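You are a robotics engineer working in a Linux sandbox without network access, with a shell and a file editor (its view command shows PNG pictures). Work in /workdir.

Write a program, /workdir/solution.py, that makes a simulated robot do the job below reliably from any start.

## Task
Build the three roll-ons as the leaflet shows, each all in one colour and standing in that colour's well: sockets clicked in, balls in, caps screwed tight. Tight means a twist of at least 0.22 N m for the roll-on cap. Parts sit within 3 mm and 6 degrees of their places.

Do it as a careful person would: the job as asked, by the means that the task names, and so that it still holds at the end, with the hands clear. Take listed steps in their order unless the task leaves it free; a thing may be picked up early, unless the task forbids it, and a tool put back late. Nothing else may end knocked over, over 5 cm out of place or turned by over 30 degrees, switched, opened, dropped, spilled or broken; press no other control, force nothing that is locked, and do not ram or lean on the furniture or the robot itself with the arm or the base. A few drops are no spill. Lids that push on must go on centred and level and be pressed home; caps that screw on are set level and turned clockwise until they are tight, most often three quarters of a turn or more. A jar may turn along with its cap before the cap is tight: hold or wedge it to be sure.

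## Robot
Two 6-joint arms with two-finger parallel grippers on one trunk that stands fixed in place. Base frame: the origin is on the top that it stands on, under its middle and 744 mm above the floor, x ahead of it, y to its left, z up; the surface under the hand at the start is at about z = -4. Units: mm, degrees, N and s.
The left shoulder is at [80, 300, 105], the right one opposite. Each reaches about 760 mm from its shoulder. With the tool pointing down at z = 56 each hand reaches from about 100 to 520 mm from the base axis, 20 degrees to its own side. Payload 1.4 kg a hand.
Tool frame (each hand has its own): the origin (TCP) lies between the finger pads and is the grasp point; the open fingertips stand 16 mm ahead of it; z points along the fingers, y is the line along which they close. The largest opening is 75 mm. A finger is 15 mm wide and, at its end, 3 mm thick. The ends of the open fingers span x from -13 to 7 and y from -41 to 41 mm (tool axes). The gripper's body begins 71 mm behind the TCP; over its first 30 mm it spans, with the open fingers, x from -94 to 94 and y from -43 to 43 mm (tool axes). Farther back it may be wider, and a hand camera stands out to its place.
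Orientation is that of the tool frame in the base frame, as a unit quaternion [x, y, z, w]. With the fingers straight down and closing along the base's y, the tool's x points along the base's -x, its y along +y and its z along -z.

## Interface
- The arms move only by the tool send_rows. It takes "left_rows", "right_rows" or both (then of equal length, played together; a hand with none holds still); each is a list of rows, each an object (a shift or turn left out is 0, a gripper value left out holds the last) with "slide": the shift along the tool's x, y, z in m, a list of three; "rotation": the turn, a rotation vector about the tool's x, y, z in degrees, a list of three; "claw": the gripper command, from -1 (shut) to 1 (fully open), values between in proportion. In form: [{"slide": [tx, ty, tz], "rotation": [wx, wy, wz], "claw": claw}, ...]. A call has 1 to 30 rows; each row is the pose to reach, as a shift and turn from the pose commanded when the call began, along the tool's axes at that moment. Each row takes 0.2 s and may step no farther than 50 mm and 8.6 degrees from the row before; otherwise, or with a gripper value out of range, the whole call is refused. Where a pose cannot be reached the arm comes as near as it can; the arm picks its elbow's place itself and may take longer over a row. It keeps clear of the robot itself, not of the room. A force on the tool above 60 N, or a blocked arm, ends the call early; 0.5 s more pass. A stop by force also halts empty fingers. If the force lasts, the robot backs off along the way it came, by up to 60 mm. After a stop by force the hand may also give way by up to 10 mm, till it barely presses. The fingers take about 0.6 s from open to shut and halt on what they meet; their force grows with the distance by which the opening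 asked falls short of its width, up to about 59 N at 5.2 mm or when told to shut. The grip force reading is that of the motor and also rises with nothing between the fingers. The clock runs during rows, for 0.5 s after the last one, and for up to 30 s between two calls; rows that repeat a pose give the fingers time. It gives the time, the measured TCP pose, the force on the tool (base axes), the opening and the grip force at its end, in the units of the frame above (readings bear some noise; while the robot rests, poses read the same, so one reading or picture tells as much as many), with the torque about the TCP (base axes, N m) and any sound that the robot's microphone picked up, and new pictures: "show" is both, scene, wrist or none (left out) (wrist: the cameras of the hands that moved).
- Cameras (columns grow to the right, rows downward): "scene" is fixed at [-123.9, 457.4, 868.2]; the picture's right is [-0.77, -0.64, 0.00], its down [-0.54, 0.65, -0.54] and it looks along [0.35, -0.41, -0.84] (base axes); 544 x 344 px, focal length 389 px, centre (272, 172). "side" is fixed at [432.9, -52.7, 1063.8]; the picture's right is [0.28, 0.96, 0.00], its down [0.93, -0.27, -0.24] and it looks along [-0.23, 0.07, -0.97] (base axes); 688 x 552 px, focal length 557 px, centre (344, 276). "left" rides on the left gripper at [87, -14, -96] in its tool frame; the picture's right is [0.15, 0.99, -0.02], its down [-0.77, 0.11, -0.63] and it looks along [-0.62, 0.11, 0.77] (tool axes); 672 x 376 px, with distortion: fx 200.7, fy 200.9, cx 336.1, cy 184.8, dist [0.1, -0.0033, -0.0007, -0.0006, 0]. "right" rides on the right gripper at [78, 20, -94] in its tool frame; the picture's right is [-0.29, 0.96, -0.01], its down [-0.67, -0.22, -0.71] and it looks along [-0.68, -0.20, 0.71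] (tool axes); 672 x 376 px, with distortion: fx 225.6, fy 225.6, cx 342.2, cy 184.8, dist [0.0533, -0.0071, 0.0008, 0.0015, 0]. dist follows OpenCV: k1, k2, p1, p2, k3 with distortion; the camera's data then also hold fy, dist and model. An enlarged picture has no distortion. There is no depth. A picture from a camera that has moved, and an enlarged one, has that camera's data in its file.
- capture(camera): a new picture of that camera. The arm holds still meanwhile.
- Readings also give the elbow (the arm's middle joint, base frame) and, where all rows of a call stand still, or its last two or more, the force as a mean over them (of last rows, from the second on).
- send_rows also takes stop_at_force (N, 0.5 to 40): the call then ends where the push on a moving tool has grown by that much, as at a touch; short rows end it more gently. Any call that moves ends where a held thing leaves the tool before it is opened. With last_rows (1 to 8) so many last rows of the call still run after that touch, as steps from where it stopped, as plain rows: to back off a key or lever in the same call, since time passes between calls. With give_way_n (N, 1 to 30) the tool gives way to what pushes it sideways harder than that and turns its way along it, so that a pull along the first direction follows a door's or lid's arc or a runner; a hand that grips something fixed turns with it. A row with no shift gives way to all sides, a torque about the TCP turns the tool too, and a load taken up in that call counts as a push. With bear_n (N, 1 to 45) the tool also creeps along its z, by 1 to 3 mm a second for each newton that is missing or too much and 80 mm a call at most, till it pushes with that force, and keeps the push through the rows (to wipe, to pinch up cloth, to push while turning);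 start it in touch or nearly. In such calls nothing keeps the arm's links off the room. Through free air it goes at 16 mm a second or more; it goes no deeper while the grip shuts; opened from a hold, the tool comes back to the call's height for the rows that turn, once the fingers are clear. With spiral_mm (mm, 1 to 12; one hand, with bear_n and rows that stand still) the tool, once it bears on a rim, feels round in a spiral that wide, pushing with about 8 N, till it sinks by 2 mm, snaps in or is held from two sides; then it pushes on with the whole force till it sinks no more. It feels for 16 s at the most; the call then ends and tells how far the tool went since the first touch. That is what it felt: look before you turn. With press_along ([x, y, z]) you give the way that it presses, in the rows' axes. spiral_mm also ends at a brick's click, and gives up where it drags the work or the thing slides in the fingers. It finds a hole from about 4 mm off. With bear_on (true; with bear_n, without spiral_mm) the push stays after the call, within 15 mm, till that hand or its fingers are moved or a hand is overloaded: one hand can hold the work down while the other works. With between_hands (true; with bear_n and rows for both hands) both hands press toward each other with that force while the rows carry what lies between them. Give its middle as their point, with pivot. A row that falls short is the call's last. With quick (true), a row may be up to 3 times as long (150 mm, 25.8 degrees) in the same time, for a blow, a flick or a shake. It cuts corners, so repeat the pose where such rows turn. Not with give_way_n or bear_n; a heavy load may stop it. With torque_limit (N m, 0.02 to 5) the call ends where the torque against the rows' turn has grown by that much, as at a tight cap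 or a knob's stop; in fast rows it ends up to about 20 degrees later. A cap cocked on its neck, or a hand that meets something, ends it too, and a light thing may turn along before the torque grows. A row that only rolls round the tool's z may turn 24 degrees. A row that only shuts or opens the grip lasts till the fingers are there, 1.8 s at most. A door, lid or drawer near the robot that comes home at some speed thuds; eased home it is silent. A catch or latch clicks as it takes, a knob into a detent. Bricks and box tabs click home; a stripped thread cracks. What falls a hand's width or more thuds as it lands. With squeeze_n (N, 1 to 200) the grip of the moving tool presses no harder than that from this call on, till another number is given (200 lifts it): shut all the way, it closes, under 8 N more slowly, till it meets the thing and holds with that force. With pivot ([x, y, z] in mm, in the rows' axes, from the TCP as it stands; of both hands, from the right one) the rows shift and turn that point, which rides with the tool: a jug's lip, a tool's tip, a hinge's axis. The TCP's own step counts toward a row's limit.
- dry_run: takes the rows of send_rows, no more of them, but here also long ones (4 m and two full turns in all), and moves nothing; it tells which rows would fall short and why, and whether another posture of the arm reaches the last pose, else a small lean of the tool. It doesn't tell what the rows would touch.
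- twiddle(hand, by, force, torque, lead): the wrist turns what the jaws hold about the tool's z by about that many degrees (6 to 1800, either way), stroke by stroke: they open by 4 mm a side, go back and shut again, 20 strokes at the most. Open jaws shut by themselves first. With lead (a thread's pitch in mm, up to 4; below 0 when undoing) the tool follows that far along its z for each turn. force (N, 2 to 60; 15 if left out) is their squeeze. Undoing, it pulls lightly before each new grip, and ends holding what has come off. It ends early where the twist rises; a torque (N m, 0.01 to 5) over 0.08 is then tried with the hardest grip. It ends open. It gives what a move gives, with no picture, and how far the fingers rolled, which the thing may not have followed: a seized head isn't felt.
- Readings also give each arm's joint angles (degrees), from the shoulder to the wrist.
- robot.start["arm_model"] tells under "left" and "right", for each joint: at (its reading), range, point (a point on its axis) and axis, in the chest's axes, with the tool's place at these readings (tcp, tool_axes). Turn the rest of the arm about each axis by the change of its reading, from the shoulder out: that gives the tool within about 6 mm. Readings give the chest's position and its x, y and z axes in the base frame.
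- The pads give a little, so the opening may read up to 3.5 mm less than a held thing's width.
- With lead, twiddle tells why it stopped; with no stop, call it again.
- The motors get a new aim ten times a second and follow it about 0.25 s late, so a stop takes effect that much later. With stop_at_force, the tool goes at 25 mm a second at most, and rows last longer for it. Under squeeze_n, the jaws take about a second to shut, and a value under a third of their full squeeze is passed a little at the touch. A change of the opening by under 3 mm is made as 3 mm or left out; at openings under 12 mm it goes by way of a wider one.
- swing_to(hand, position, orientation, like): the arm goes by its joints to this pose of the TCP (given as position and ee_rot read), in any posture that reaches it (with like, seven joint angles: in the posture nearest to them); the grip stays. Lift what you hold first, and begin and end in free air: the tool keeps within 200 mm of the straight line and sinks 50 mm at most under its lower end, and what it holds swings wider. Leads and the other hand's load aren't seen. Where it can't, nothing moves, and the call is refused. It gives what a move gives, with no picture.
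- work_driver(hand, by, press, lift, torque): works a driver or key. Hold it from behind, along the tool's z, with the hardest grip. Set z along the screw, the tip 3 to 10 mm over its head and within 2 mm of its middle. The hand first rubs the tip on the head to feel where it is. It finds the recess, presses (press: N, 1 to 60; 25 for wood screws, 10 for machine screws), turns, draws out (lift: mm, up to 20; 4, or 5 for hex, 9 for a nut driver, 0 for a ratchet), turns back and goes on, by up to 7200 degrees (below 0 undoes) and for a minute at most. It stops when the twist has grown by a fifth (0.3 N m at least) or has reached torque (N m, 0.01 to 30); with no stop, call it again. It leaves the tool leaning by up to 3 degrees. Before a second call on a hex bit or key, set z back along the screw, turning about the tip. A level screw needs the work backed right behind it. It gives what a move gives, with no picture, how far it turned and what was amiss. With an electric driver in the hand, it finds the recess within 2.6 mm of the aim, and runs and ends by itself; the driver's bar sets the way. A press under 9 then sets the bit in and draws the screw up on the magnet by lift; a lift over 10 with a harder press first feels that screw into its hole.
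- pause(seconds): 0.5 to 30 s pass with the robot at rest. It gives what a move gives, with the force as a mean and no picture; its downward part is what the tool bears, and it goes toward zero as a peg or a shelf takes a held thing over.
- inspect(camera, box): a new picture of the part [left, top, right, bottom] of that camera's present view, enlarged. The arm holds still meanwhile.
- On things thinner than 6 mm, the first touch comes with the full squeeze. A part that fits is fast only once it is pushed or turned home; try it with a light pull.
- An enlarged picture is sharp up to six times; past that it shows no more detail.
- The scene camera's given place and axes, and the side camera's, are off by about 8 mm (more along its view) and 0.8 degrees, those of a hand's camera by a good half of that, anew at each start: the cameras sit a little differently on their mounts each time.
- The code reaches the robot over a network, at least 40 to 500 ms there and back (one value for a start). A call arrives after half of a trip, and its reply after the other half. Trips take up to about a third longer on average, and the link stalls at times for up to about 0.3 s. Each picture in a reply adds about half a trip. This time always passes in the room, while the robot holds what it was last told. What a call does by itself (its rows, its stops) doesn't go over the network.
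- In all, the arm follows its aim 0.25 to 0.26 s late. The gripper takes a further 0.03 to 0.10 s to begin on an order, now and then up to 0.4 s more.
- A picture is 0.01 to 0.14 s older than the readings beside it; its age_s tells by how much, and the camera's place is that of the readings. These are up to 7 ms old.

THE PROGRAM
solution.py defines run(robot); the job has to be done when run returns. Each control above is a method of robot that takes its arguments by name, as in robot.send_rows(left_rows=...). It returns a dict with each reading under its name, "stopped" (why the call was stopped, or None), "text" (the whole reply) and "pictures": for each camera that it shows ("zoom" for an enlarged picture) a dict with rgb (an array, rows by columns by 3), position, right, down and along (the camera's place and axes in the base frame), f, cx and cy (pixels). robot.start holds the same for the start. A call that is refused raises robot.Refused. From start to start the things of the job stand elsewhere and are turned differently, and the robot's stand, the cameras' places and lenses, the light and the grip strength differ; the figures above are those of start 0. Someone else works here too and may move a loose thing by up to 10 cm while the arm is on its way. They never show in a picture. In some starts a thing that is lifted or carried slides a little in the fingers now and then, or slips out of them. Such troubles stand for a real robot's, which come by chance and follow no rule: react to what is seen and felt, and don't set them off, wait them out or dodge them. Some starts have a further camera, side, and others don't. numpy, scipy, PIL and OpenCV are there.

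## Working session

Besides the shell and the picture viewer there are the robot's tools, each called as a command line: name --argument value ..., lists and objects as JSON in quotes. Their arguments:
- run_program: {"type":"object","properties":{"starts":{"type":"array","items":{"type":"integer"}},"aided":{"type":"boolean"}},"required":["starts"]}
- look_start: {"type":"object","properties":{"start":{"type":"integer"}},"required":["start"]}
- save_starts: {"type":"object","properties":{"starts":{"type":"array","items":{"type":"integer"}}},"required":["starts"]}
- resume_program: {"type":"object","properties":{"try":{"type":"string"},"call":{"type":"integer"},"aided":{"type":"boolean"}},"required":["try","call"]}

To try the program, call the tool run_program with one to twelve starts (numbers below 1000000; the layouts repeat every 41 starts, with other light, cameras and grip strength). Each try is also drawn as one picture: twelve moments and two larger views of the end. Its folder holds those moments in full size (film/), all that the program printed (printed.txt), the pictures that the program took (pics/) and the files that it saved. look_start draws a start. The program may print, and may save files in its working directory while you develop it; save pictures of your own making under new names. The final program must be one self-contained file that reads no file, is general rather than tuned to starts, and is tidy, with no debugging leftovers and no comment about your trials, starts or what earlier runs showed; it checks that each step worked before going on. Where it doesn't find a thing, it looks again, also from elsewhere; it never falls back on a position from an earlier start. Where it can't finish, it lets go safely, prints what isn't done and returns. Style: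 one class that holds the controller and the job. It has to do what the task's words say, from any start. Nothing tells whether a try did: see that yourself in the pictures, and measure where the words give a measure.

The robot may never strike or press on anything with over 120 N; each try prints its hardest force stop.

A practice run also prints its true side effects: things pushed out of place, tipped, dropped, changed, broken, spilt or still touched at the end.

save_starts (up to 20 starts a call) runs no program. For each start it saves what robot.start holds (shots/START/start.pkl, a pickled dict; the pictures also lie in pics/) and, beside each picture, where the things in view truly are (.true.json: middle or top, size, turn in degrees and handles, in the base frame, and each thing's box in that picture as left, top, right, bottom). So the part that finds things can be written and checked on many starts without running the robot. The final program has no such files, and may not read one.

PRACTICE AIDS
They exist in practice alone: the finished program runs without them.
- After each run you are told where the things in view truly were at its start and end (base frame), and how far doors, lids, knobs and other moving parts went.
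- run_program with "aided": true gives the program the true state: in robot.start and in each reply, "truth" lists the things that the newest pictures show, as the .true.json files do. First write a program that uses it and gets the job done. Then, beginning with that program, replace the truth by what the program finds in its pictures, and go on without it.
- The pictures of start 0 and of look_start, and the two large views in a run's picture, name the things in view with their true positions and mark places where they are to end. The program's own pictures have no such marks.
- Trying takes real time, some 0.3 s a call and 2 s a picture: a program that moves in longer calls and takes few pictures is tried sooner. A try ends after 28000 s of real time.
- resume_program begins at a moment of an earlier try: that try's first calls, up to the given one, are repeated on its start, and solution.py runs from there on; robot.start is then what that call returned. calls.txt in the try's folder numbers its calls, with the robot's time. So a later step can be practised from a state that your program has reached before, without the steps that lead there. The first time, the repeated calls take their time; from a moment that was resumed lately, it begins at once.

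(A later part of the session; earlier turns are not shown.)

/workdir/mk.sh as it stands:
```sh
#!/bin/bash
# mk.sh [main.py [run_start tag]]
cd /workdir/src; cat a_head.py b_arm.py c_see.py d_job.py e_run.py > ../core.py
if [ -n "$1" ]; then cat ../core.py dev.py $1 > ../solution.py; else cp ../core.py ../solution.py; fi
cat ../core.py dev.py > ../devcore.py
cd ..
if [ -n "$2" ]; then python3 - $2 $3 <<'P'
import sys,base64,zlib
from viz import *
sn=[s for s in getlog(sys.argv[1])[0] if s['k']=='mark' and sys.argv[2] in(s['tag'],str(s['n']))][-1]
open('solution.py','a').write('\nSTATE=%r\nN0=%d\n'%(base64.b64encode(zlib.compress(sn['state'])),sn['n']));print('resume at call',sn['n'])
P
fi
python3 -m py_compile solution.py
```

```bash
cd /workdir && sed -n 330,520p src/c_see.py
```

```text
                                if p.colour == colour and not p.seen}.values())
                alike = [entry for entry in known() if entry[0].colour == colour]
                if not choices or self.render(alike, unit(carry(inv(view.pose), [spot])))[0] > -2:
                    continue
                fit = self.identify(view, known(), spot, choices)
                if fit is None or any(norm((view.pose @ f - fit.frame)[:3, 3]) < 25
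                                      for _, f in known()):
                    view.strays.append((colour, spot))
                    continue
                self.put(fit.part, "table", pose(place=fit.frame[:3, 3]), (30, 30, 30), 5)
                fit.part.first_eye = view.pose[:3, 3]
                for trace in fit.traces:
                    trace.part.seen = True
                traces += fit.traces
        return traces

    @staticmethod
    def is_found(part):
        """A part counts as found once it has been seen from two places."""
        return part.on is not None and part.first_eye is None

    def confirm(self, part):
        """Takes a part as found, and as standing upright on the table or on a tray."""
        part.first_eye, at = None, part.at[2]
        floor = 0 if part.kind == "well" else TRAY_FLOOR
        error = abs(self.state[at] - floor)
        if error ** 2 > 9 * (self.cover[at, at] + 0.16):
            self.doubt(part.at[:3], error)
        self.pin(part.at[2:5], [max(0.4, error / 4), 0.2 * DEG, 0.2 * DEG], (floor, 0, 0))

    def groups(self, placed):
        """The indices of the placed parts, in lists of those that are known to move as one."""
        groups = []
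        for index, part in enumerate(placed):
            if part.on not in self.parts or self.cover[part.at[:3], part.at[:3]].sum() > 2:
                groups.append([index])
            elif part.kind != "ball":
                groups[-1].append(index)
        return groups

    def loosen(self, part, far):
        """Allows that a part has moved that far. The three wells move as one."""
        if part.kind == "well":
            rows = np.zeros((3, len(self.state)))
            for well in self.wells():
                x, y = (self.state[well.at[:2]] - self.state[part.at[:2]]) / 80
                rows[:, well.at[:2]] = (1, 0), (0, 1), (-y, x)
                self.doubt(well.at[:2], 0.2 * far)
            self.cover += rows.T @ rows * far ** 2
        elif part.on in self.arms:
            self.doubt(part.at, (far, 0.15 * far, far, 0.5 * DEG, min(far, 4) * 2 * DEG, 0.5 * DEG))
        else:
            self.doubt(part.at[:3], (far, far, 0.3 * far if part.on == "table" else far))

    def track(self, arm, view, scene, members):
        """The match, if any is good, of some parts near where they are thought to be. It is
        sought farther off only where that gives a clearly better one."""
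        root, best, to_beat = scene[members[0]][0], None, 0.0
        near = np.clip(2 * np.sqrt(np.trace(self.spread(arm, root, self.middle(root)))), 2.5, 25)
        stages = [(near, 0.55), (near + 8, 0.55)] if near < 14 else [(near, 0.55)]
        tilt, filled = 3 * DEG, 0.8
        if root.on in self.arms or (root.kind == "cap" and root.on != "table"):
            tilt, filled, stages = 10 * DEG, 0.6, stages + [(18, 0.85), (28, 0.85)]
        for reach, least in stages:
            if to_beat < 0.9:
                fit = self.match(view, scene, members, reach, tilt)
                if (fit.quality > max(least, to_beat) and fit.due > 20
                        and self.fill(view, fit.scene, members)[1] > filled):
                    best, to_beat = fit, fit.quality + 0.2
        return best

    def has_moved(self, arm, scene, members, fit):
        """Whether a match disagrees with where its parts were thought to be."""
        root = scene[members[0]][0]
        if root.on is arm:
            gaps = [t.far * misses(carry(scene[index][1], t.points * self.size), t.planes)[0]
                    for index, t in zip(members, fit.traces)]
            return np.percentile(np.abs(np.concatenate(gaps)), 60) > 0.45
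        spread = self.spread(arm, root, self.middle(root)) + fit.cover + 0.1 * np.eye(3)
        return fit.shift @ inv(spread) @ fit.shift > 14

    def spread(self, arm, part, point):
        """The covariance of a point of a part (or of the table), in a hand camera's frame."""
        camera, moves = self.camera(arm)
        moves = (self.frame(part) if part else self.seat("well", "table"))[1] - moves
        rows = camera[:3, :3].T @ (moves[:3] + np.cross(moves[3:].T, point).T)
        return rows @ self.cover @ rows.T

    def absorb(self, arm, view, prior, traces, widths):
        """Fits the unknowns and the view's pose to traced edges, ever less tolerant of stray
        ones. Gives the covariance that results."""
        cover = self.cover
        traces = [t for t in traces if len(t.points)]
        for width in widths if traces else ():
            camera, camera_moves = self.camera(arm)
            all_rows, all_errors = [], []
            for t in traces:
                frame, moves = self.frame(t.part)
                points = carry(frame, t.points * self.size)
                errors, slopes = misses(points - camera[:3, 3], t.planes @ camera[:3, :3].T)
                rows = np.c_[slopes, np.cross(points, slopes)] @ (moves - camera_moves)
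                rows[:, self.size_at] += (t.points @ frame[:3, :3].T * slopes).sum(1)
                noise = (0.07 + 0.25 * t.pixel) / t.far * (2 if t.part.kind == "ball" else 1)
                weight = min(1, 25 / len(errors)) ** 0.5 / noise
                weight = weight / (1 + (errors / noise / width) ** 2)
                all_rows.append(rows * weight[:, None])
                all_errors.append(errors * weight)
            self.state, cover = self.weigh(prior, np.vstack(all_rows), np.concatenate(all_errors))
        view.pose = self.camera(arm)[0]
        return cover

    def find_wall(self, arm, view):
        """Sets the wall beside an arm as far out as the speckled table top has been seen."""
        grey = np.uint8(np.clip(view.image.mean(2), 0, 255))
        rough = cv2.blur(np.abs(np.log((grey + 25.0) / (cv2.medianBlur(grey, 9) + 25.0))), (9, 9))
        mask = cv2.erode(np.uint8((rough > 0.025) & view.plain & ~view.hands), np.ones((13, 13)))
        for border in cv2.findContours(mask, cv2.RETR_EXTERNAL, cv2.CHAIN_APPROX_NONE)[0]:
            if cv2.contourArea(border) > 600:
                arm.speckles.append((arm.q, self.rays(view, border[::6])))
        seen = [[(x, arm.side * 360, 0) for x in (60, 480)]]
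        for q, rays in arm.speckles:
            camera = self.camera(arm, q)[0]
            rays = rays @ camera[:3, :3].T
            far = (self.table - camera[2, 3]) / np.minimum(rays[:, 2], -1e-3)
            points = camera[:3, 3] + rays * far[:, None]
            seen.append(points[(far < 650) & (points[:, 0] < 620)])
        normals = unit(np.array([(slope, arm.side, 0) for slope in np.linspace(-0.17, 0.17, 35)]))
        limits = (np.vstack(seen) @ normals.T).max(0)
        best = np.argmin((limits - 370 * normals[:, 0]) / np.abs(normals[:, 1]))
        arm.wall = np.r_[normals[best], limits[best]]

    def track_all(self, arm, view):
        """The traces of the placed parts in a view, and the parts that should show but do not."""
        placed = self.placed()
        scene, traces, absent = self.scene(view, placed), [], []
        for members in sorted(self.groups(placed), key=lambda g: norm(scene[g[0]][1][:3, 3])):
            root = placed[members[0]]
            shown = self.fill(view, scene, members)[0]
            if shown < 0.15 or norm(self.middle(root) - view.pose[:3, 3]) > 480:
                continue
            fit = self.track(arm, view, scene, members)
            if fit:
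                if self.has_moved(arm, scene, members, fit):
                    if shown < 0.55 and (fit.quality < 0.9 or fit.due < 60):
                        continue
                    self.loosen(root, max(norm(fit.shift), 1))
                scene = fit.scene
                traces += fit.traces
                for index in members:
                    placed[index].seen = True
            elif shown > 0.55 and root.on == "table":
                absent.insert(0, root)
                if root.first_eye is not None:
                    root.on = None
        return traces, absent

    def look(self, arm, *subjects):
        """Takes a picture and learns from it. Afterwards part.seen tells what it showed."""
        self.forget(arm.rest_at, [0.6] * 3 + [0.15 * DEG] * 3)
        view = self.photograph(arm, subjects)
        ahead = carry(view.pose, (0, -80, 250))
        view.doubt = np.sqrt(view.pose[2, :3] @ self.spread(arm, None, ahead) @ view.pose[2, :3])
        missing = sorted((p for p in self.parts if not self.is_found(p)), key=lambda p: bool(p.on))
        for part in self.parts:
            part.seen = False

        traces, absent = self.track_all(arm, view)
        prior = self.state.copy()
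        self.absorb(arm, view, prior, traces, (300, 100, 20, 6))
        before = self.state.copy()
        traces += self.discover(view, absent + missing)
        prior = np.where(self.state == before, prior, self.state)
        self.absorb(arm, view, prior, traces, (300, 100, 20, 6))
        scene = self.scene(view, self.placed())
        traces = [self.trace(view, scene, i, 1.5) for i, (part, _) in enumerate(scene) if part.seen]
        self.cover = self.absorb(arm, view, prior, traces, (4, 3))

        for part in self.parts:
            if part.seen and not self.is_found(part) and norm(
                    part.first_eye - view.pose[:3, 3]) > 40:
                self.confirm(part)
        view.pose = self.camera(arm)[0]
        for part in self.placed():
            if part.kind == "ball" and part.on in self.parts and part.on.seen:
                self.gauge_ball(view, part)
        if not subjects:
            self.find_wall(arm, view)
        return view
```

```bash
cd /workdir && ./mk.sh && cmp core.py solution.py && awk 'length>100' solution.py | wc -l && wc -l solution.py && grep -n "open(\|print(\|import " solution.py && mkdir -p tmp/src_v8 && cp src/*.py tmp/src_v8/
```

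```text
0
1792 solution.py
8:from collections import Counter
9:from itertools import product
10:from types import SimpleNamespace as Record
12:import cv2
13:import numpy as np
14:from numpy.linalg import inv, norm
15:from scipy.spatial.transform import Rotation
1788:            print(f"Not done: the {kind} of the {colour} roll-on ({why}).")
```

run_program --starts '[40,3001,3107,3214,3322,3431,3541,3652,3764,3877,3991,4106]'

```text
start 40: the program ran to its end; ended at 1142 s after 685 calls; force stops 0; side effects: none; picture: runs/035_start40/film.png
truly, at the start (base frame, mm): marble holder middle [424.0, 18.0, 10.0], turned -77.0 degrees; roll-on bottle middle [387.0, 317.0, 34.0], turned -5.0 degrees; roller ball middle [267.0, -215.0, 16.0], turned -177.0 degrees; roll-on bottle middle [425.0, 240.0, 34.0], turned 5.0 degrees; roller ball middle [269.0, -271.0, 16.0], turned -172.0 degrees; roll-on bottle middle [415.0, -167.0, 34.0], turned 173.0 degrees; roller ball middle [268.0, -353.0, 16.0], turned -174.0 degrees; ball socket middle [280.0, 246.0, 12.0], turned -39.0 degrees; roll-on cap middle [394.0, 396.0, 23.0], turned 128.0 degrees; ball socket middle [274.0, 410.0, 12.0], turned -123.0 degrees; roll-on cap middle [379.0, -270.0, 23.0], turned 124.0 degrees; ball socket middle [286.0, 303.0, 12.0], turned 32.0 degrees; roll-on cap middle [387.0, -349.0, 23.0], turned -136.0 degrees; parts tray middle [339.0, 330.0, 2.0], turned -88.0 degrees; parts tray middle [331.0, -272.0, 2.0], turned -91.0 degrees; roll-on set leaflet middle [648.0, -5.0, 128.0], turned -101.0 degrees
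truly, at the end (base frame, mm): marble holder middle [424.0, 19.0, 10.0], turned -77.0 degrees; roll-on bottle middle [405.0, 98.0, 39.0], turned -37.0 degrees; roller ball middle [406.0, 98.0, 88.0], turned -123.0 degrees; roll-on bottle middle [424.0, 19.0, 39.0], turned 26.0 degrees; roller ball middle [424.0, 19.0, 88.0], turned -76.0 degrees; roll-on bottle middle [442.0, -61.0, 39.0], turned -65.0 degrees; roller ball middle [442.0, -61.0, 88.0], turned -108.0 degrees; ball socket middle [405.0, 98.0, 79.0], turned 51.0 degrees; roll-on cap middle [405.0, 98.0, 86.0], turned -150.0 degrees; ball socket middle [424.0, 19.0, 79.0], turned -54.0 degrees; roll-on cap middle [424.0, 19.0, 86.0], turned -84.0 degrees; roll-on cap middle [442.0, -61.0, 86.0], turned 81.0 degrees; parts tray middle [339.0, 330.0, 2.0], turned -88.0 degrees; parts tray middle [331.0, -272.0, 2.0], turned -91.0 degrees

start 3001: the program ran to its end; ended at 1111 s after 645 calls; force stops 0; side effects: none; picture: runs/035_start3001/film.png
truly, at the start (base frame, mm): marble holder middle [325.0, 18.0, 9.0], turned 65.0 degrees; roll-on bottle middle [371.0, 325.0, 33.0], turned 43.0 degrees; roller ball middle [250.0, -205.0, 15.0], turned 48.0 degrees; roll-on bottle middle [377.0, 396.0, 33.0], turned -55.0 degrees; roller ball middle [247.0, -287.0, 15.0], turned 94.0 degrees; roll-on bottle middle [343.0, -363.0, 33.0], turned -46.0 degrees; roller ball middle [244.0, -369.0, 15.0], turned 107.0 degrees; ball socket middle [257.0, 366.0, 10.0], turned -76.0 degrees; roll-on cap middle [384.0, -209.0, 22.0], turned -128.0 degrees; ball socket middle [253.0, 268.0, 10.0], turned -119.0 degrees; roll-on cap middle [349.0, -303.0, 22.0], turned -153.0 degrees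; ball socket middle [261.0, 447.0, 10.0], turned 100.0 degrees; roll-on cap middle [364.0, 258.0, 22.0], turned 95.0 degrees; parts tray middle [313.0, 346.0, 1.0], turned -96.0 degrees; parts tray middle [302.0, -289.0, 1.0], turned -92.0 degrees; roll-on set leaflet middle [619.0, -40.0, 126.0], turned -92.0 degrees
truly, at the end (base frame, mm): marble holder middle [325.0, 18.0, 9.0], turned 65.0 degrees; roll-on bottle middle [290.0, -55.0, 37.0], turned 142.0 degrees; roller ball middle [360.0, 92.0, 86.0], turned 96.0 degrees; roll-on bottle middle [325.0, 18.0, 37.0], turned -50.0 degrees; roller ball middle [325.0, 18.0, 86.0], turned -151.0 degrees; roll-on bottle middle [360.0, 92.0, 37.0], turned 101.0 degrees; roller ball middle [290.0, -55.0, 85.0], turned -132.0 degrees; ball socket middle [290.0, -55.0, 77.0], turned -140.0 degrees; roll-on cap middle [290.0, -55.0, 84.0], turned 135.0 degrees; ball socket middle [325.0, 18.0, 77.0], turned -148.0 degrees; roll-on cap middle [325.0, 18.0, 84.0], turned 113.0 degrees; ball socket middle [360.0, 92.0, 77.0], turned 51.0 degrees; roll-on cap middle [360.0, 92.0, 84.0], turned -18.0 degrees; parts tray middle [302.0, -289.0, 1.0], turned -92.0 degrees; parts tray middle [313.0, 346.0, 1.0], turned -96.0 degrees

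start 3107: the program ran to its end; ended at 1247 s after 686 calls; force stops 0; side effects: none; picture: runs/035_start3107/film.png
truly, at the start (base frame, mm): marble holder middle [344.0, -26.0, 13.0], turned 148.0 degrees; roll-on bottle middle [371.0, 149.0, 36.0], turned -1.0 degrees; roller ball middle [254.0, -250.0, 19.0], turned 125.0 degrees; roll-on bottle middle [380.0, -251.0, 36.0], turned 178.0 degrees; roller ball middle [243.0, -325.0, 19.0], turned 131.0 degrees; roll-on bottle middle [344.0, -340.0, 36.0], turned -160.0 degrees; roller ball middle [232.0, -400.0, 19.0], turned -132.0 degrees; ball socket middle [246.0, 212.0, 15.0], turned 154.0 degrees; roll-on cap middle [400.0, 218.0, 26.0], turned -167.0 degrees; ball socket middle [274.0, 289.0, 15.0], turned 68.0 degrees; roll-on cap middle [335.0, -406.0, 26.0], turned 118.0 degrees; ball socket middle [311.0, 349.0, 15.0], turned 57.0 degrees; roll-on cap middle [433.0, 284.0, 26.0], turned 94.0 degrees; parts tray middle [328.0, 250.0, 6.0], turned -112.0 degrees; parts tray middle [304.0, -334.0, 6.0], turned -98.0 degrees; roll-on set leaflet middle [651.0, -35.0, 132.0], turned -95.0 degrees
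truly, at the end (base frame, mm): marble holder middle [344.0, -26.0, 13.0], turned 148.0 degrees; roll-on bottle middle [409.0, -68.0, 41.0], turned -27.0 degrees; roller ball middle [279.0, 14.0, 87.0], turned -164.0 degrees; roll-on bottle middle [345.0, -27.0, 41.0], turned -95.0 degrees; roller ball middle [409.0, -68.0, 86.0], turned -120.0 degrees; roll-on bottle middle [279.0, 14.0, 41.0], turned -127.0 degrees; roller ball middle [345.0, -27.0, 86.0], turned -5.0 degrees; ball socket middle [409.0, -68.0, 78.0], turned 140.0 degrees; roll-on cap middle [409.0, -68.0, 85.0], turned 30.0 degrees; ball socket middle [345.0, -27.0, 78.0], turned 29.0 degrees; roll-on cap middle [345.0, -27.0, 85.0], turned 25.0 degrees; ball socket middle [279.0, 14.0, 78.0], turned 8.0 degrees; roll-on cap middle [279.0, 14.0, 85.0], turned -57.0 degrees; parts tray middle [304.0, -334.0, 6.0], turned -98.0 degrees; parts tray middle [328.0, 250.0, 6.0], turned -112.0 degrees

start 3214: the program ran to its end; ended at 1109 s after 619 calls; force stops 0; side effects: none; picture: runs/035_start3214/film.png
truly, at the start (base frame, mm): marble holder middle [359.0, 69.0, 9.0], turned -106.0 degrees; roll-on bottle middle [344.0, 379.0, 33.0], turned 164.0 degrees; roller ball middle [281.0, -179.0, 15.0], turned -97.0 degrees; roll-on bottle middle [353.0, 280.0, 33.0], turned -175.0 degrees; roller ball middle [259.0, -265.0, 15.0], turned -37.0 degrees; roll-on bottle middle [343.0, 464.0, 33.0], turned -66.0 degrees; roller ball middle [285.0, -341.0, 15.0], turned 140.0 degrees; ball socket middle [237.0, 440.0, 10.0], turned -32.0 degrees; roll-on cap middle [384.0, -269.0, 22.0], turned 70.0 degrees; ball socket middle [237.0, 372.0, 10.0], turned 82.0 degrees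; roll-on cap middle [399.0, -349.0, 22.0], turned 92.0 degrees; ball socket middle [235.0, 296.0, 10.0], turned -47.0 degrees; roll-on cap middle [386.0, -188.0, 22.0], turned -71.0 degrees; parts tray middle [341.0, -259.0, 0.0], turned -89.0 degrees; parts tray middle [282.0, 366.0, 0.0], turned -91.0 degrees; roll-on set leaflet middle [611.0, 81.0, 126.0], turned -86.0 degrees
truly, at the end (base frame, mm): marble holder middle [359.0, 69.0, 9.0], turned -106.0 degrees; roll-on bottle middle [381.0, 148.0, 38.0], turned 133.0 degrees; roller ball middle [336.0, -10.0, 87.0], turned -60.0 degrees; roll-on bottle middle [359.0, 69.0, 38.0], turned 175.0 degrees; roller ball middle [359.0, 69.0, 87.0], turned 41.0 degrees; roll-on bottle middle [336.0, -11.0, 38.0], turned -168.0 degrees; ball socket middle [381.0, 148.0, 78.0], turned -26.0 degrees; roll-on cap middle [381.0, 148.0, 85.0], turned -27.0 degrees; ball socket middle [359.0, 69.0, 78.0], turned 61.0 degrees; roll-on cap middle [359.0, 69.0, 85.0], turned 79.0 degrees; ball socket middle [336.0, -11.0, 78.0], turned -105.0 degrees; roll-on cap middle [336.0, -11.0, 85.0], turned -118.0 degrees; parts tray middle [282.0, 366.0, 0.0], turned -91.0 degrees; parts tray middle [341.0, -259.0, 0.0], turned -89.0 degrees

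start 3322: the program ran to its end; ended at 1231 s after 654 calls; force stops 0; side effects: none; picture: runs/035_start3322/film.png
truly, at the start (base frame, mm): marble holder middle [356.0, 54.0, 4.0], turned -154.0 degrees; roll-on bottle middle [392.0, 252.0, 25.0], turned -160.0 degrees; roller ball middle [307.0, -166.0, 9.0], turned 3.0 degrees; roll-on bottle middle [377.0, 374.0, 25.0], turned 115.0 degrees; roller ball middle [315.0, -249.0, 9.0], turned -144.0 degrees; roll-on bottle middle [350.0, 457.0, 25.0], turned 90.0 degrees; roller ball middle [341.0, -313.0, 9.0], turned 6.0 degrees; ball socket middle [265.0, 360.0, 6.0], turned 37.0 degrees; roll-on cap middle [433.0, -304.0, 16.0], turned -54.0 degrees; ball socket middle [225.0, 452.0, 6.0], turned -7.0 degrees; roll-on cap middle [442.0, -237.0, 16.0], turned -12.0 degrees; ball socket middle [270.0, 276.0, 6.0], turned -67.0 degrees; roll-on cap middle [422.0, -179.0, 16.0], turned 106.0 degrees; parts tray middle [376.0, -243.0, -2.0], turned -85.0 degrees; parts tray middle [313.0, 361.0, -2.0], turned -89.0 degrees; roll-on set leaflet middle [597.0, 79.0, 123.0], turned -85.0 degrees
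truly, at the end (base frame, mm): marble holder middle [355.0, 53.0, 4.0], turned -154.0 degrees; roll-on bottle middle [419.0, 85.0, 29.0], turned -155.0 degrees; roller ball middle [355.0, 53.0, 71.0], turned 72.0 degrees; roll-on bottle middle [355.0, 53.0, 29.0], turned 156.0 degrees; roller ball middle [419.0, 85.0, 71.0], turned -67.0 degrees; roll-on bottle middle [292.0, 22.0, 29.0], turned 60.0 degrees; roller ball middle [292.0, 22.0, 71.0], turned 128.0 degrees; ball socket middle [419.0, 85.0, 63.0], turned 91.0 degrees; roll-on cap middle [419.0, 85.0, 69.0], turned 172.0 degrees; ball socket middle [355.0, 53.0, 63.0], turned -54.0 degrees; roll-on cap middle [355.0, 53.0, 69.0], turned -56.0 degrees; ball socket middle [292.0, 22.0, 63.0], turned -44.0 degrees; roll-on cap middle [292.0, 22.0, 69.0], turned 15.0 degrees; parts tray middle [313.0, 361.0, -2.0], turned -89.0 degrees; parts tray middle [376.0, -243.0, -2.0], turned -85.0 degrees

start 3431: the program ran to its end; ended at 1130 s after 639 calls; force stops 0; side effects: none; picture: runs/035_start3431/film.png
truly, at the start (base frame, mm): marble holder middle [445.0, 60.0, 9.0], turned -55.0 degrees; roll-on bottle middle [373.0, 247.0, 32.0], turned -145.0 degrees; roller ball middle [241.0, -233.0, 15.0], turned -124.0 degrees; roll-on bottle middle [411.0, -325.0, 32.0], turned -111.0 degrees; roller ball middle [279.0, -287.0, 15.0], turned -159.0 degrees; roll-on bottle middle [375.0, 416.0, 32.0], turned -166.0 degrees; roller ball middle [303.0, -364.0, 15.0], turned -166.0 degrees; ball socket middle [222.0, 299.0, 11.0], turned -17.0 degrees; roll-on cap middle [382.0, -158.0, 21.0], turned -106.0 degrees; ball socket middle [229.0, 385.0, 11.0], turned 54.0 degrees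; roll-on cap middle [359.0, 352.0, 21.0], turned -35.0 degrees; ball socket middle [211.0, 244.0, 11.0], turned -87.0 degrees; roll-on cap middle [414.0, -225.0, 21.0], turned -172.0 degrees; parts tray middle [339.0, -269.0, 2.0], turned -73.0 degrees; parts tray middle [293.0, 330.0, 2.0], turned -86.0 degrees; roll-on set leaflet middle [658.0, 75.0, 127.0], turned -88.0 degrees
truly, at the end (base frame, mm): marble holder middle [444.0, 60.0, 9.0], turned -55.0 degrees; roll-on bottle middle [401.0, 123.0, 36.0], turned -129.0 degrees; roller ball middle [401.0, 123.0, 81.0], turned -105.0 degrees; roll-on bottle middle [444.0, 61.0, 36.0], turned -9.0 degrees; roller ball middle [444.0, 61.0, 81.0], turned -66.0 degrees; roll-on bottle middle [488.0, -3.0, 36.0], turned 177.0 degrees; roller ball middle [488.0, -2.0, 81.0], turned -47.0 degrees; roll-on cap middle [401.0, 123.0, 79.0], turned -158.0 degrees; ball socket middle [444.0, 61.0, 73.0], turned 5.0 degrees; roll-on cap middle [444.0, 61.0, 79.0], turned -153.0 degrees; ball socket middle [488.0, -3.0, 73.0], turned -108.0 degrees; roll-on cap middle [488.0, -3.0, 79.0], turned 179.0 degrees; parts tray middle [293.0, 330.0, 2.0], turned -86.0 degrees; parts tray middle [339.0, -269.0, 2.0], turned -73.0 degrees

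start 3541: the program ran to its end; ended at 972 s after 608 calls; force stops 0; side effects: none; picture: runs/035_start3541/film.png
truly, at the start (base frame, mm): marble holder middle [330.0, 81.0, 14.0], turned -179.0 degrees; roll-on bottle middle [325.0, -121.0, 38.0], turned -21.0 degrees; roller ball middle [232.0, -146.0, 20.0], turned 79.0 degrees; roll-on bottle middle [349.0, -304.0, 38.0], turned 16.0 degrees; roller ball middle [240.0, -230.0, 20.0], turned 27.0 degrees; roll-on bottle middle [351.0, -233.0, 38.0], turned -152.0 degrees; roller ball middle [249.0, -314.0, 20.0], turned -141.0 degrees; ball socket middle [257.0, 275.0, 16.0], turned -64.0 degrees; roll-on cap middle [394.0, 258.0, 27.0], turned 130.0 degrees; ball socket middle [258.0, 332.0, 16.0], turned -52.0 degrees; roll-on cap middle [372.0, 438.0, 27.0], turned 115.0 degrees; ball socket middle [239.0, 425.0, 16.0], turned 133.0 degrees; roll-on cap middle [367.0, 351.0, 27.0], turned 163.0 degrees; parts tray middle [316.0, 348.0, 6.0], turned -85.0 degrees; parts tray middle [298.0, -224.0, 6.0], turned -84.0 degrees; roll-on set leaflet middle [609.0, 119.0, 132.0], turned -95.0 degrees
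truly, at the end (base frame, mm): marble holder middle [330.0, 81.0, 14.0], turned -179.0 degrees; roll-on bottle middle [412.0, 84.0, 43.0], turned 44.0 degrees; roller ball middle [249.0, 80.0, 91.0], turned 121.0 degrees; roll-on bottle middle [330.0, 81.0, 43.0], turned -116.0 degrees; roller ball middle [330.0, 81.0, 91.0], turned 97.0 degrees; roll-on bottle middle [249.0, 80.0, 43.0], turned -35.0 degrees; roller ball middle [412.0, 83.0, 91.0], turned -28.0 degrees; ball socket middle [412.0, 84.0, 83.0], turned 56.0 degrees; roll-on cap middle [412.0, 84.0, 90.0], turned 8.0 degrees; ball socket middle [330.0, 81.0, 83.0], turned -94.0 degrees; roll-on cap middle [330.0, 81.0, 90.0], turned -27.0 degrees; roll-on cap middle [249.0, 80.0, 90.0], turned 36.0 degrees; parts tray middle [316.0, 348.0, 6.0], turned -85.0 degrees; parts tray middle [298.0, -224.0, 6.0], turned -84.0 degrees; roll-on set leaflet middle [609.0, 119.0, 132.0], turned -95.0 degrees

start 3652: the program ran to its end; ended at 1201 s after 681 calls; force stops 0; side effects: none; picture: runs/035_start3652/film.png
truly, at the start (base frame, mm): marble holder middle [393.0, 52.0, 13.0], turned 94.0 degrees; roll-on bottle middle [335.0, 454.0, 35.0], turned 121.0 degrees; roller ball middle [238.0, -198.0, 19.0], turned 8.0 degrees; roll-on bottle middle [365.0, -173.0, 35.0], turned -33.0 degrees; roller ball middle [247.0, -276.0, 19.0], turned -84.0 degrees; roll-on bottle middle [372.0, 294.0, 35.0], turned 45.0 degrees; roller ball middle [255.0, -355.0, 19.0], turned -168.0 degrees; ball socket middle [223.0, 453.0, 15.0], turned 170.0 degrees; roll-on cap middle [361.0, 386.0, 25.0], turned 56.0 degrees; ball socket middle [246.0, 308.0, 15.0], turned -12.0 degrees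; roll-on cap middle [368.0, -338.0, 25.0], turned 132.0 degrees; ball socket middle [252.0, 372.0, 15.0], turned 178.0 degrees; roll-on cap middle [338.0, -266.0, 25.0], turned 45.0 degrees; parts tray middle [305.0, -270.0, 7.0], turned -84.0 degrees; parts tray middle [292.0, 381.0, 7.0], turned -79.0 degrees; roll-on set leaflet middle [603.0, -12.0, 133.0], turned -91.0 degrees
truly, at the end (base frame, mm): marble holder middle [393.0, 52.0, 13.0], turned 94.0 degrees; roll-on bottle middle [397.0, -19.0, 38.0], turned -34.0 degrees; roller ball middle [388.0, 123.0, 81.0], turned 98.0 degrees; roll-on bottle middle [393.0, 52.0, 38.0], turned 117.0 degrees; roller ball middle [393.0, 52.0, 80.0], turned -8.0 degrees; roll-on bottle middle [388.0, 123.0, 38.0], turned 118.0 degrees; roller ball middle [397.0, -19.0, 80.0], turned -60.0 degrees; ball socket middle [397.0, -19.0, 73.0], turned 121.0 degrees; roll-on cap middle [397.0, -19.0, 79.0], turned 144.0 degrees; ball socket middle [393.0, 52.0, 73.0], turned -14.0 degrees; roll-on cap middle [393.0, 52.0, 79.0], turned 2.0 degrees; roll-on cap middle [388.0, 123.0, 79.0], turned -106.0 degrees; parts tray middle [292.0, 381.0, 7.0], turned -79.0 degrees; parts tray middle [305.0, -270.0, 7.0], turned -84.0 degrees

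start 3764: the program ran to its end; ended at 1082 s after 663 calls; force stops 0; side effects: none; picture: runs/035_start3764/film.png
truly, at the start (base frame, mm): marble holder middle [388.0, 69.0, 14.0], turned -179.0 degrees; roll-on bottle middle [363.0, 477.0, 39.0], turned 16.0 degrees; roller ball middle [284.0, -183.0, 21.0], turned -136.0 degrees; roll-on bottle middle [387.0, 275.0, 39.0], turned -111.0 degrees; roller ball middle [289.0, -267.0, 21.0], turned -128.0 degrees; roll-on bottle middle [422.0, -330.0, 39.0], turned 70.0 degrees; roller ball middle [293.0, -352.0, 21.0], turned 157.0 degrees; ball socket middle [273.0, 457.0, 17.0], turned -100.0 degrees; roll-on cap middle [366.0, 380.0, 28.0], turned 125.0 degrees; ball socket middle [261.0, 288.0, 17.0], turned -131.0 degrees; roll-on cap middle [428.0, -261.0, 28.0], turned 108.0 degrees; ball socket middle [230.0, 385.0, 17.0], turned 17.0 degrees; roll-on cap middle [418.0, -151.0, 28.0], turned -145.0 degrees; parts tray middle [349.0, -264.0, 7.0], turned -87.0 degrees; parts tray middle [313.0, 369.0, 7.0], turned -88.0 degrees; roll-on set leaflet middle [615.0, 17.0, 132.0], turned -86.0 degrees
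truly, at the end (base frame, mm): marble holder middle [388.0, 69.0, 14.0], turned -179.0 degrees; roll-on bottle middle [467.0, 71.0, 43.0], turned 96.0 degrees; roller ball middle [308.0, 67.0, 90.0], turned -53.0 degrees; roll-on bottle middle [388.0, 69.0, 43.0], turned -95.0 degrees; roller ball middle [388.0, 69.0, 90.0], turned -59.0 degrees; roll-on bottle middle [308.0, 67.0, 43.0], turned -40.0 degrees; roller ball middle [467.0, 71.0, 90.0], turned -112.0 degrees; ball socket middle [467.0, 71.0, 81.0], turned -131.0 degrees; roll-on cap middle [467.0, 71.0, 88.0], turned -69.0 degrees; ball socket middle [388.0, 69.0, 81.0], turned -151.0 degrees; roll-on cap middle [388.0, 69.0, 88.0], turned -9.0 degrees; ball socket middle [308.0, 67.0, 82.0], turned -29.0 degrees; roll-on cap middle [308.0, 67.0, 88.0], turned 85.0 degrees; parts tray middle [313.0, 369.0, 7.0], turned -88.0 degrees; parts tray middle [349.0, -264.0, 7.0], turned -87.0 degrees

start 3877: the program ran to its end; ended at 917 s after 607 calls; force stops 0; side effects: none; picture: runs/035_start3877/film.png
truly, at the start (base frame, mm): marble holder middle [325.0, -80.0, 13.0], turned -96.0 degrees; roll-on bottle middle [342.0, -428.0, 36.0], turned 73.0 degrees; roller ball middle [214.0, -316.0, 19.0], turned 51.0 degrees; roll-on bottle middle [355.0, -340.0, 36.0], turned -118.0 degrees; roller ball middle [256.0, -379.0, 19.0], turned 18.0 degrees; roll-on bottle middle [347.0, 136.0, 36.0], turned -137.0 degrees; roller ball middle [226.0, -447.0, 19.0], turned -48.0 degrees; ball socket middle [264.0, 314.0, 15.0], turned -134.0 degrees; roll-on cap middle [382.0, 302.0, 26.0], turned -49.0 degrees; ball socket middle [278.0, 216.0, 15.0], turned 171.0 degrees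; roll-on cap middle [360.0, 217.0, 26.0], turned 6.0 degrees; ball socket middle [245.0, 141.0, 15.0], turned -38.0 degrees; roll-on cap middle [309.0, -497.0, 26.0], turned 98.0 degrees; parts tray middle [313.0, 213.0, 6.0], turned -99.0 degrees; parts tray middle [283.0, -400.0, 6.0], turned -100.0 degrees; roll-on set leaflet middle [605.0, -94.0, 132.0], turned -93.0 degrees
truly, at the end (base frame, mm): marble holder middle [325.0, -80.0, 13.0], turned -96.0 degrees; roll-on bottle middle [334.0, -4.0, 41.0], turned 159.0 degrees; roller ball middle [334.0, -4.0, 86.0], turned -167.0 degrees; roll-on bottle middle [326.0, -81.0, 41.0], turned 12.0 degrees; roller ball middle [317.0, -157.0, 87.0], turned 93.0 degrees; roll-on bottle middle [317.0, -157.0, 41.0], turned -140.0 degrees; roller ball middle [326.0, -81.0, 86.0], turned 84.0 degrees; ball socket middle [334.0, -4.0, 78.0], turned -67.0 degrees; roll-on cap middle [334.0, -4.0, 84.0], turned 172.0 degrees; ball socket middle [326.0, -81.0, 78.0], turned -171.0 degrees; roll-on cap middle [326.0, -81.0, 84.0], turned -118.0 degrees; ball socket middle [317.0, -157.0, 78.0], turned -159.0 degrees; roll-on cap middle [317.0, -157.0, 84.0], turned 126.0 degrees; parts tray middle [283.0, -400.0, 6.0], turned -100.0 degrees; parts tray middle [313.0, 213.0, 6.0], turned -99.0 degrees

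start 3991: the program ran to its end; ended at 994 s after 633 calls; force stops 0; side effects: none; picture: runs/035_start3991/film.png
truly, at the start (base frame, mm): marble holder middle [366.0, 88.0, 10.0], turned -138.0 degrees; roll-on bottle middle [391.0, 479.0, 33.0], turned -38.0 degrees; roller ball middle [377.0, -141.0, 16.0], turned -79.0 degrees; roll-on bottle middle [503.0, -221.0, 33.0], turned 157.0 degrees; roller ball middle [388.0, -218.0, 16.0], turned 5.0 degrees; roll-on bottle middle [519.0, -109.0, 33.0], turned 70.0 degrees; roller ball middle [400.0, -295.0, 16.0], turned -101.0 degrees; ball socket middle [316.0, 302.0, 12.0], turned 80.0 degrees; roll-on cap middle [503.0, -285.0, 23.0], turned 49.0 degrees; ball socket middle [279.0, 382.0, 12.0], turned -84.0 degrees; roll-on cap middle [419.0, 412.0, 23.0], turned -90.0 degrees; ball socket middle [260.0, 457.0, 12.0], turned 91.0 degrees; roll-on cap middle [435.0, 313.0, 23.0], turned 146.0 degrees; parts tray middle [358.0, 380.0, 3.0], turned -82.0 degrees; parts tray middle [449.0, -209.0, 3.0], turned -82.0 degrees; roll-on set leaflet middle [654.0, 124.0, 129.0], turned -82.0 degrees
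truly, at the end (base frame, mm): marble holder middle [365.0, 89.0, 10.0], turned -138.0 degrees; roll-on bottle middle [421.0, 140.0, 37.0], turned -56.0 degrees; roller ball middle [310.0, 38.0, 82.0], turned 14.0 degrees; roll-on bottle middle [365.0, 89.0, 37.0], turned 167.0 degrees; roller ball middle [365.0, 89.0, 81.0], turned 56.0 degrees; roll-on bottle middle [310.0, 38.0, 37.0], turned 167.0 degrees; roller ball middle [421.0, 140.0, 81.0], turned 15.0 degrees; ball socket middle [421.0, 140.0, 73.0], turned 121.0 degrees; roll-on cap middle [421.0, 140.0, 80.0], turned 99.0 degrees; ball socket middle [365.0, 89.0, 73.0], turned -126.0 degrees; roll-on cap middle [365.0, 89.0, 80.0], turned -112.0 degrees; ball socket middle [310.0, 38.0, 73.0], turned 73.0 degrees; roll-on cap middle [310.0, 38.0, 80.0], turned 28.0 degrees; parts tray middle [358.0, 380.0, 3.0], turned -82.0 degrees; parts tray middle [449.0, -208.0, 3.0], turned -82.0 degrees

start 4106: the program ran to its end; ended at 991 s after 642 calls; force stops 0; side effects: none; picture: runs/035_start4106/film.png
truly, at the start (base frame, mm): marble holder middle [364.0, -12.0, 8.0], turned -80.0 degrees; roll-on bottle middle [388.0, -348.0, 30.0], turned -15.0 degrees; roller ball middle [270.0, -244.0, 14.0], turned -167.0 degrees; roll-on bottle middle [410.0, 365.0, 30.0], turned 125.0 degrees; roller ball middle [269.0, -331.0, 14.0], turned -26.0 degrees; roll-on bottle middle [410.0, -408.0, 30.0], turned -159.0 degrees; roller ball middle [268.0, -418.0, 14.0], turned 18.0 degrees; ball socket middle [288.0, 378.0, 10.0], turned 77.0 degrees; roll-on cap middle [362.0, 177.0, 20.0], turned 30.0 degrees; ball socket middle [259.0, 319.0, 10.0], turned -81.0 degrees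; roll-on cap middle [383.0, 284.0, 20.0], turned 101.0 degrees; ball socket middle [263.0, 203.0, 10.0], turned 17.0 degrees; roll-on cap middle [418.0, -235.0, 20.0], turned 34.0 degrees; parts tray middle [325.0, 283.0, 1.0], turned -98.0 degrees; parts tray middle [329.0, -332.0, 1.0], turned -91.0 degrees; roll-on set leaflet middle [633.0, -33.0, 127.0], turned -93.0 degrees
truly, at the end (base frame, mm): marble holder middle [364.0, -12.0, 8.0], turned -80.0 degrees; roll-on bottle middle [350.0, 60.0, 34.0], turned 143.0 degrees; roller ball middle [378.0, -83.0, 77.0], turned -129.0 degrees; roll-on bottle middle [364.0, -12.0, 34.0], turned 136.0 degrees; roller ball middle [364.0, -12.0, 77.0], turned 93.0 degrees; roll-on bottle middle [378.0, -83.0, 34.0], turned -61.0 degrees; roller ball middle [350.0, 59.0, 77.0], turned 19.0 degrees; ball socket middle [350.0, 60.0, 69.0], turned -64.0 degrees; roll-on cap middle [350.0, 60.0, 75.0], turned -143.0 degrees; ball socket middle [364.0, -12.0, 69.0], turned -80.0 degrees; roll-on cap middle [364.0, -12.0, 75.0], turned -37.0 degrees; ball socket middle [378.0, -83.0, 69.0], turned -3.0 degrees; roll-on cap middle [378.0, -83.0, 75.0], turned 5.0 degrees; parts tray middle [325.0, 283.0, 1.0], turned -98.0 degrees; parts tray middle [329.0, -332.0, 1.0], turned -91.0 degrees
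```

```bash
cd /workdir && for d in runs/035_start*; do echo "$d printed=$(wc -c < $d/printed.txt) calls=$(wc -l < $d/calls.txt)"; done; ls runs/035_start40 runs/035_start40/film; sed -n '1,3p;600,606p' runs/035_start40/calls.txt | cut -c1-300; cat runs/035_start40/printed.txt | head -5
```

```text
runs/035_start3001 printed=0 calls=645
runs/035_start3107 printed=0 calls=686
runs/035_start3214 printed=0 calls=619
runs/035_start3322 printed=0 calls=654
runs/035_start3431 printed=0 calls=639
runs/035_start3541 printed=0 calls=608
runs/035_start3652 printed=0 calls=681
runs/035_start3764 printed=0 calls=663
runs/035_start3877 printed=0 calls=607
runs/035_start3991 printed=0 calls=633
runs/035_start40 printed=0 calls=685
runs/035_start4106 printed=0 calls=642
runs/035_start40:
calls.txt
film
film.png
pics
printed.txt
solution.py

runs/035_start40/film:
00_0s.png
01_48s.png
02_95s.png
03_138s.png
04_199s.png
05_277s.png
06_390s.png
07_533s.png
08_742s.png
09_875s.png
10_1024s.png
11_1142s.png
1 0.9 s swing_to
2 3.0 s send_rows
3 3.9 s swing_to
600 993.4 s send_rows
601 995.5 s send_rows
602 995.6 s inspect
603 997.1 s send_rows
604 998.2 s send_rows
605 1000.3 s send_rows
606 1000.5 s inspect
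```

```bash
cd /workdir && python3 - <<'P'
import cv2,glob,numpy as np
ds=sorted(glob.glob('runs/035_start*'))
im=cv2.imread(ds[0]+'/film.png');print(im.shape)
print(cv2.imread(sorted(glob.glob(ds[0]+'/film/*'))[-1]).shape)
print(sorted(glob.glob(ds[0]+'/pics/*'))[-6:])
P
```

```text
(1000, 1280, 3)
(400, 640, 3)
['runs/035_start3001/pics/692_zoom.json', 'runs/035_start3001/pics/692_zoom.png', 'runs/035_start3001/pics/695_zoom.json', 'runs/035_start3001/pics/695_zoom.png', 'runs/035_start3001/pics/700_zoom.json', 'runs/035_start3001/pics/700_zoom.png']
```

View /workdir/runs/035_start40/film.png

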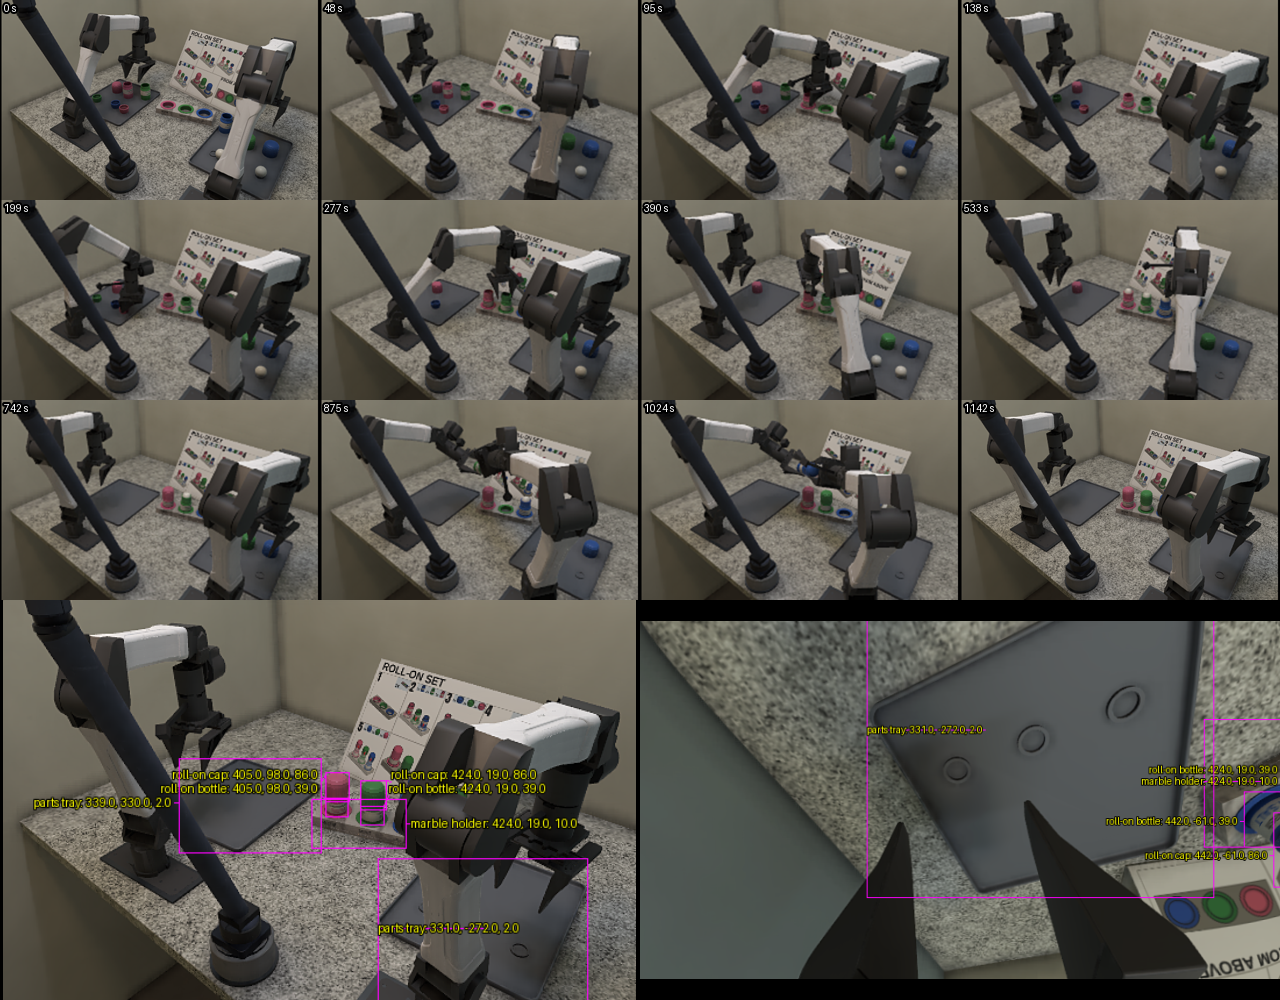

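```bash
cd /workdir && cat > endm.py <<'P'
import cv2,glob,sys,numpy as np
ds=sorted(glob.glob('runs/%s_start*'%sys.argv[1]))
def fit(im,w,h):
    s=min(w/im.shape[1],h/im.shape[0]);im=cv2.resize(im,None,fx=s,fy=s,interpolation=cv2.INTER_AREA)
    o=np.zeros((h,w,3),np.uint8);o[:im.shape[0],:im.shape[1]]=im[:h,:w];return o
ts=[]
for d in ds:
    p=sorted(glob.glob(d+'/pics/*.png'),key=lambda s:int(s.split('/')[-1].split('_')[0]))
    a=fit(cv2.imread(p[-1]),230,200)
    b=fit(cv2.imread(sorted(glob.glob(d+'/film/*'))[-1])[110:330,220:480],230,200)
    t=np.hstack([a,b]);cv2.putText(t,d.split('start')[1],(3,14),0,0.5,(0,255,255),1);ts.append(t)
while len(ts)%3:ts.append(ts[0]*0)
cv2.imwrite('tmp/end.png',np.vstack([np.hstack(ts[i:i+3]) for i in range(0,len(ts),3)]))
P
python3 endm.py 035
```

```text
(no output)
```

View /workdir/tmp/end.png

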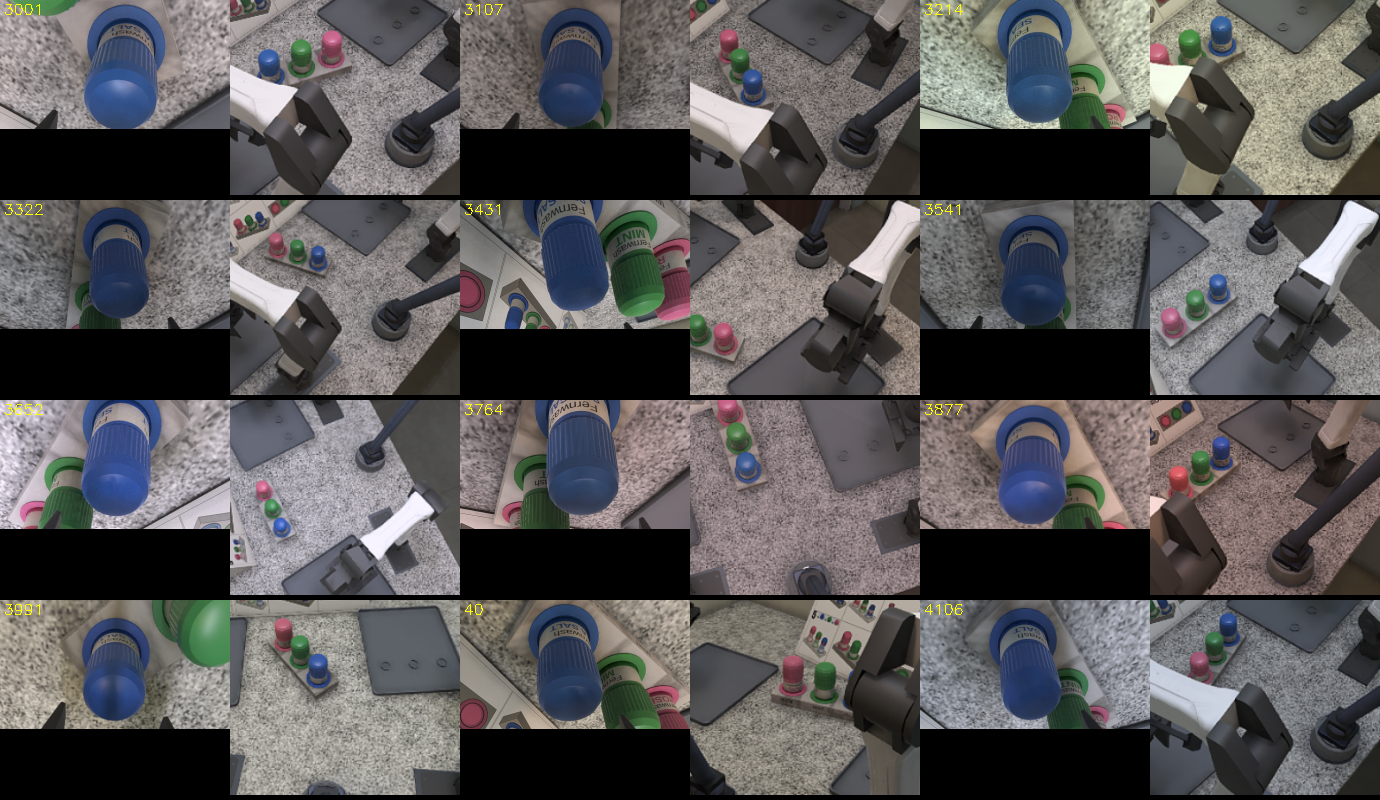

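```bash
cd /workdir && for d in runs/035_start*; do cmp -s $d/solution.py solution.py && s=same || s=DIFF; echo "$d $s swing_to at: $(grep swing_to $d/calls.txt | awk '{printf "%s ", $1}') pics=$(ls $d/pics/*.png | wc -l)"; done; cat runs/035_start*/calls.txt | awk '{$1="";$2="";print}' | sort | uniq -c | sort -rn | head
```

```text
runs/035_start3001 same swing_to at: 1 3  pics=162
runs/035_start3107 same swing_to at: 1 3  pics=175
runs/035_start3214 same swing_to at: 1 3 278  pics=166
runs/035_start3322 same swing_to at: 1 3  pics=172
runs/035_start3431 same swing_to at: 1 3  pics=168
runs/035_start3541 same swing_to at: 1 3  pics=162
runs/035_start3652 same swing_to at: 1 3  pics=171
runs/035_start3764 same swing_to at: 1 3 320  pics=169
runs/035_start3877 same swing_to at: 1 3  pics=153
runs/035_start3991 same swing_to at: 1 3  pics=164
runs/035_start40 same swing_to at: 1 3 177  pics=172
runs/035_start4106 same swing_to at: 1 3  pics=169
   5780   s send_rows
   1633   s inspect
    322   s capture
     27   s swing_to
```

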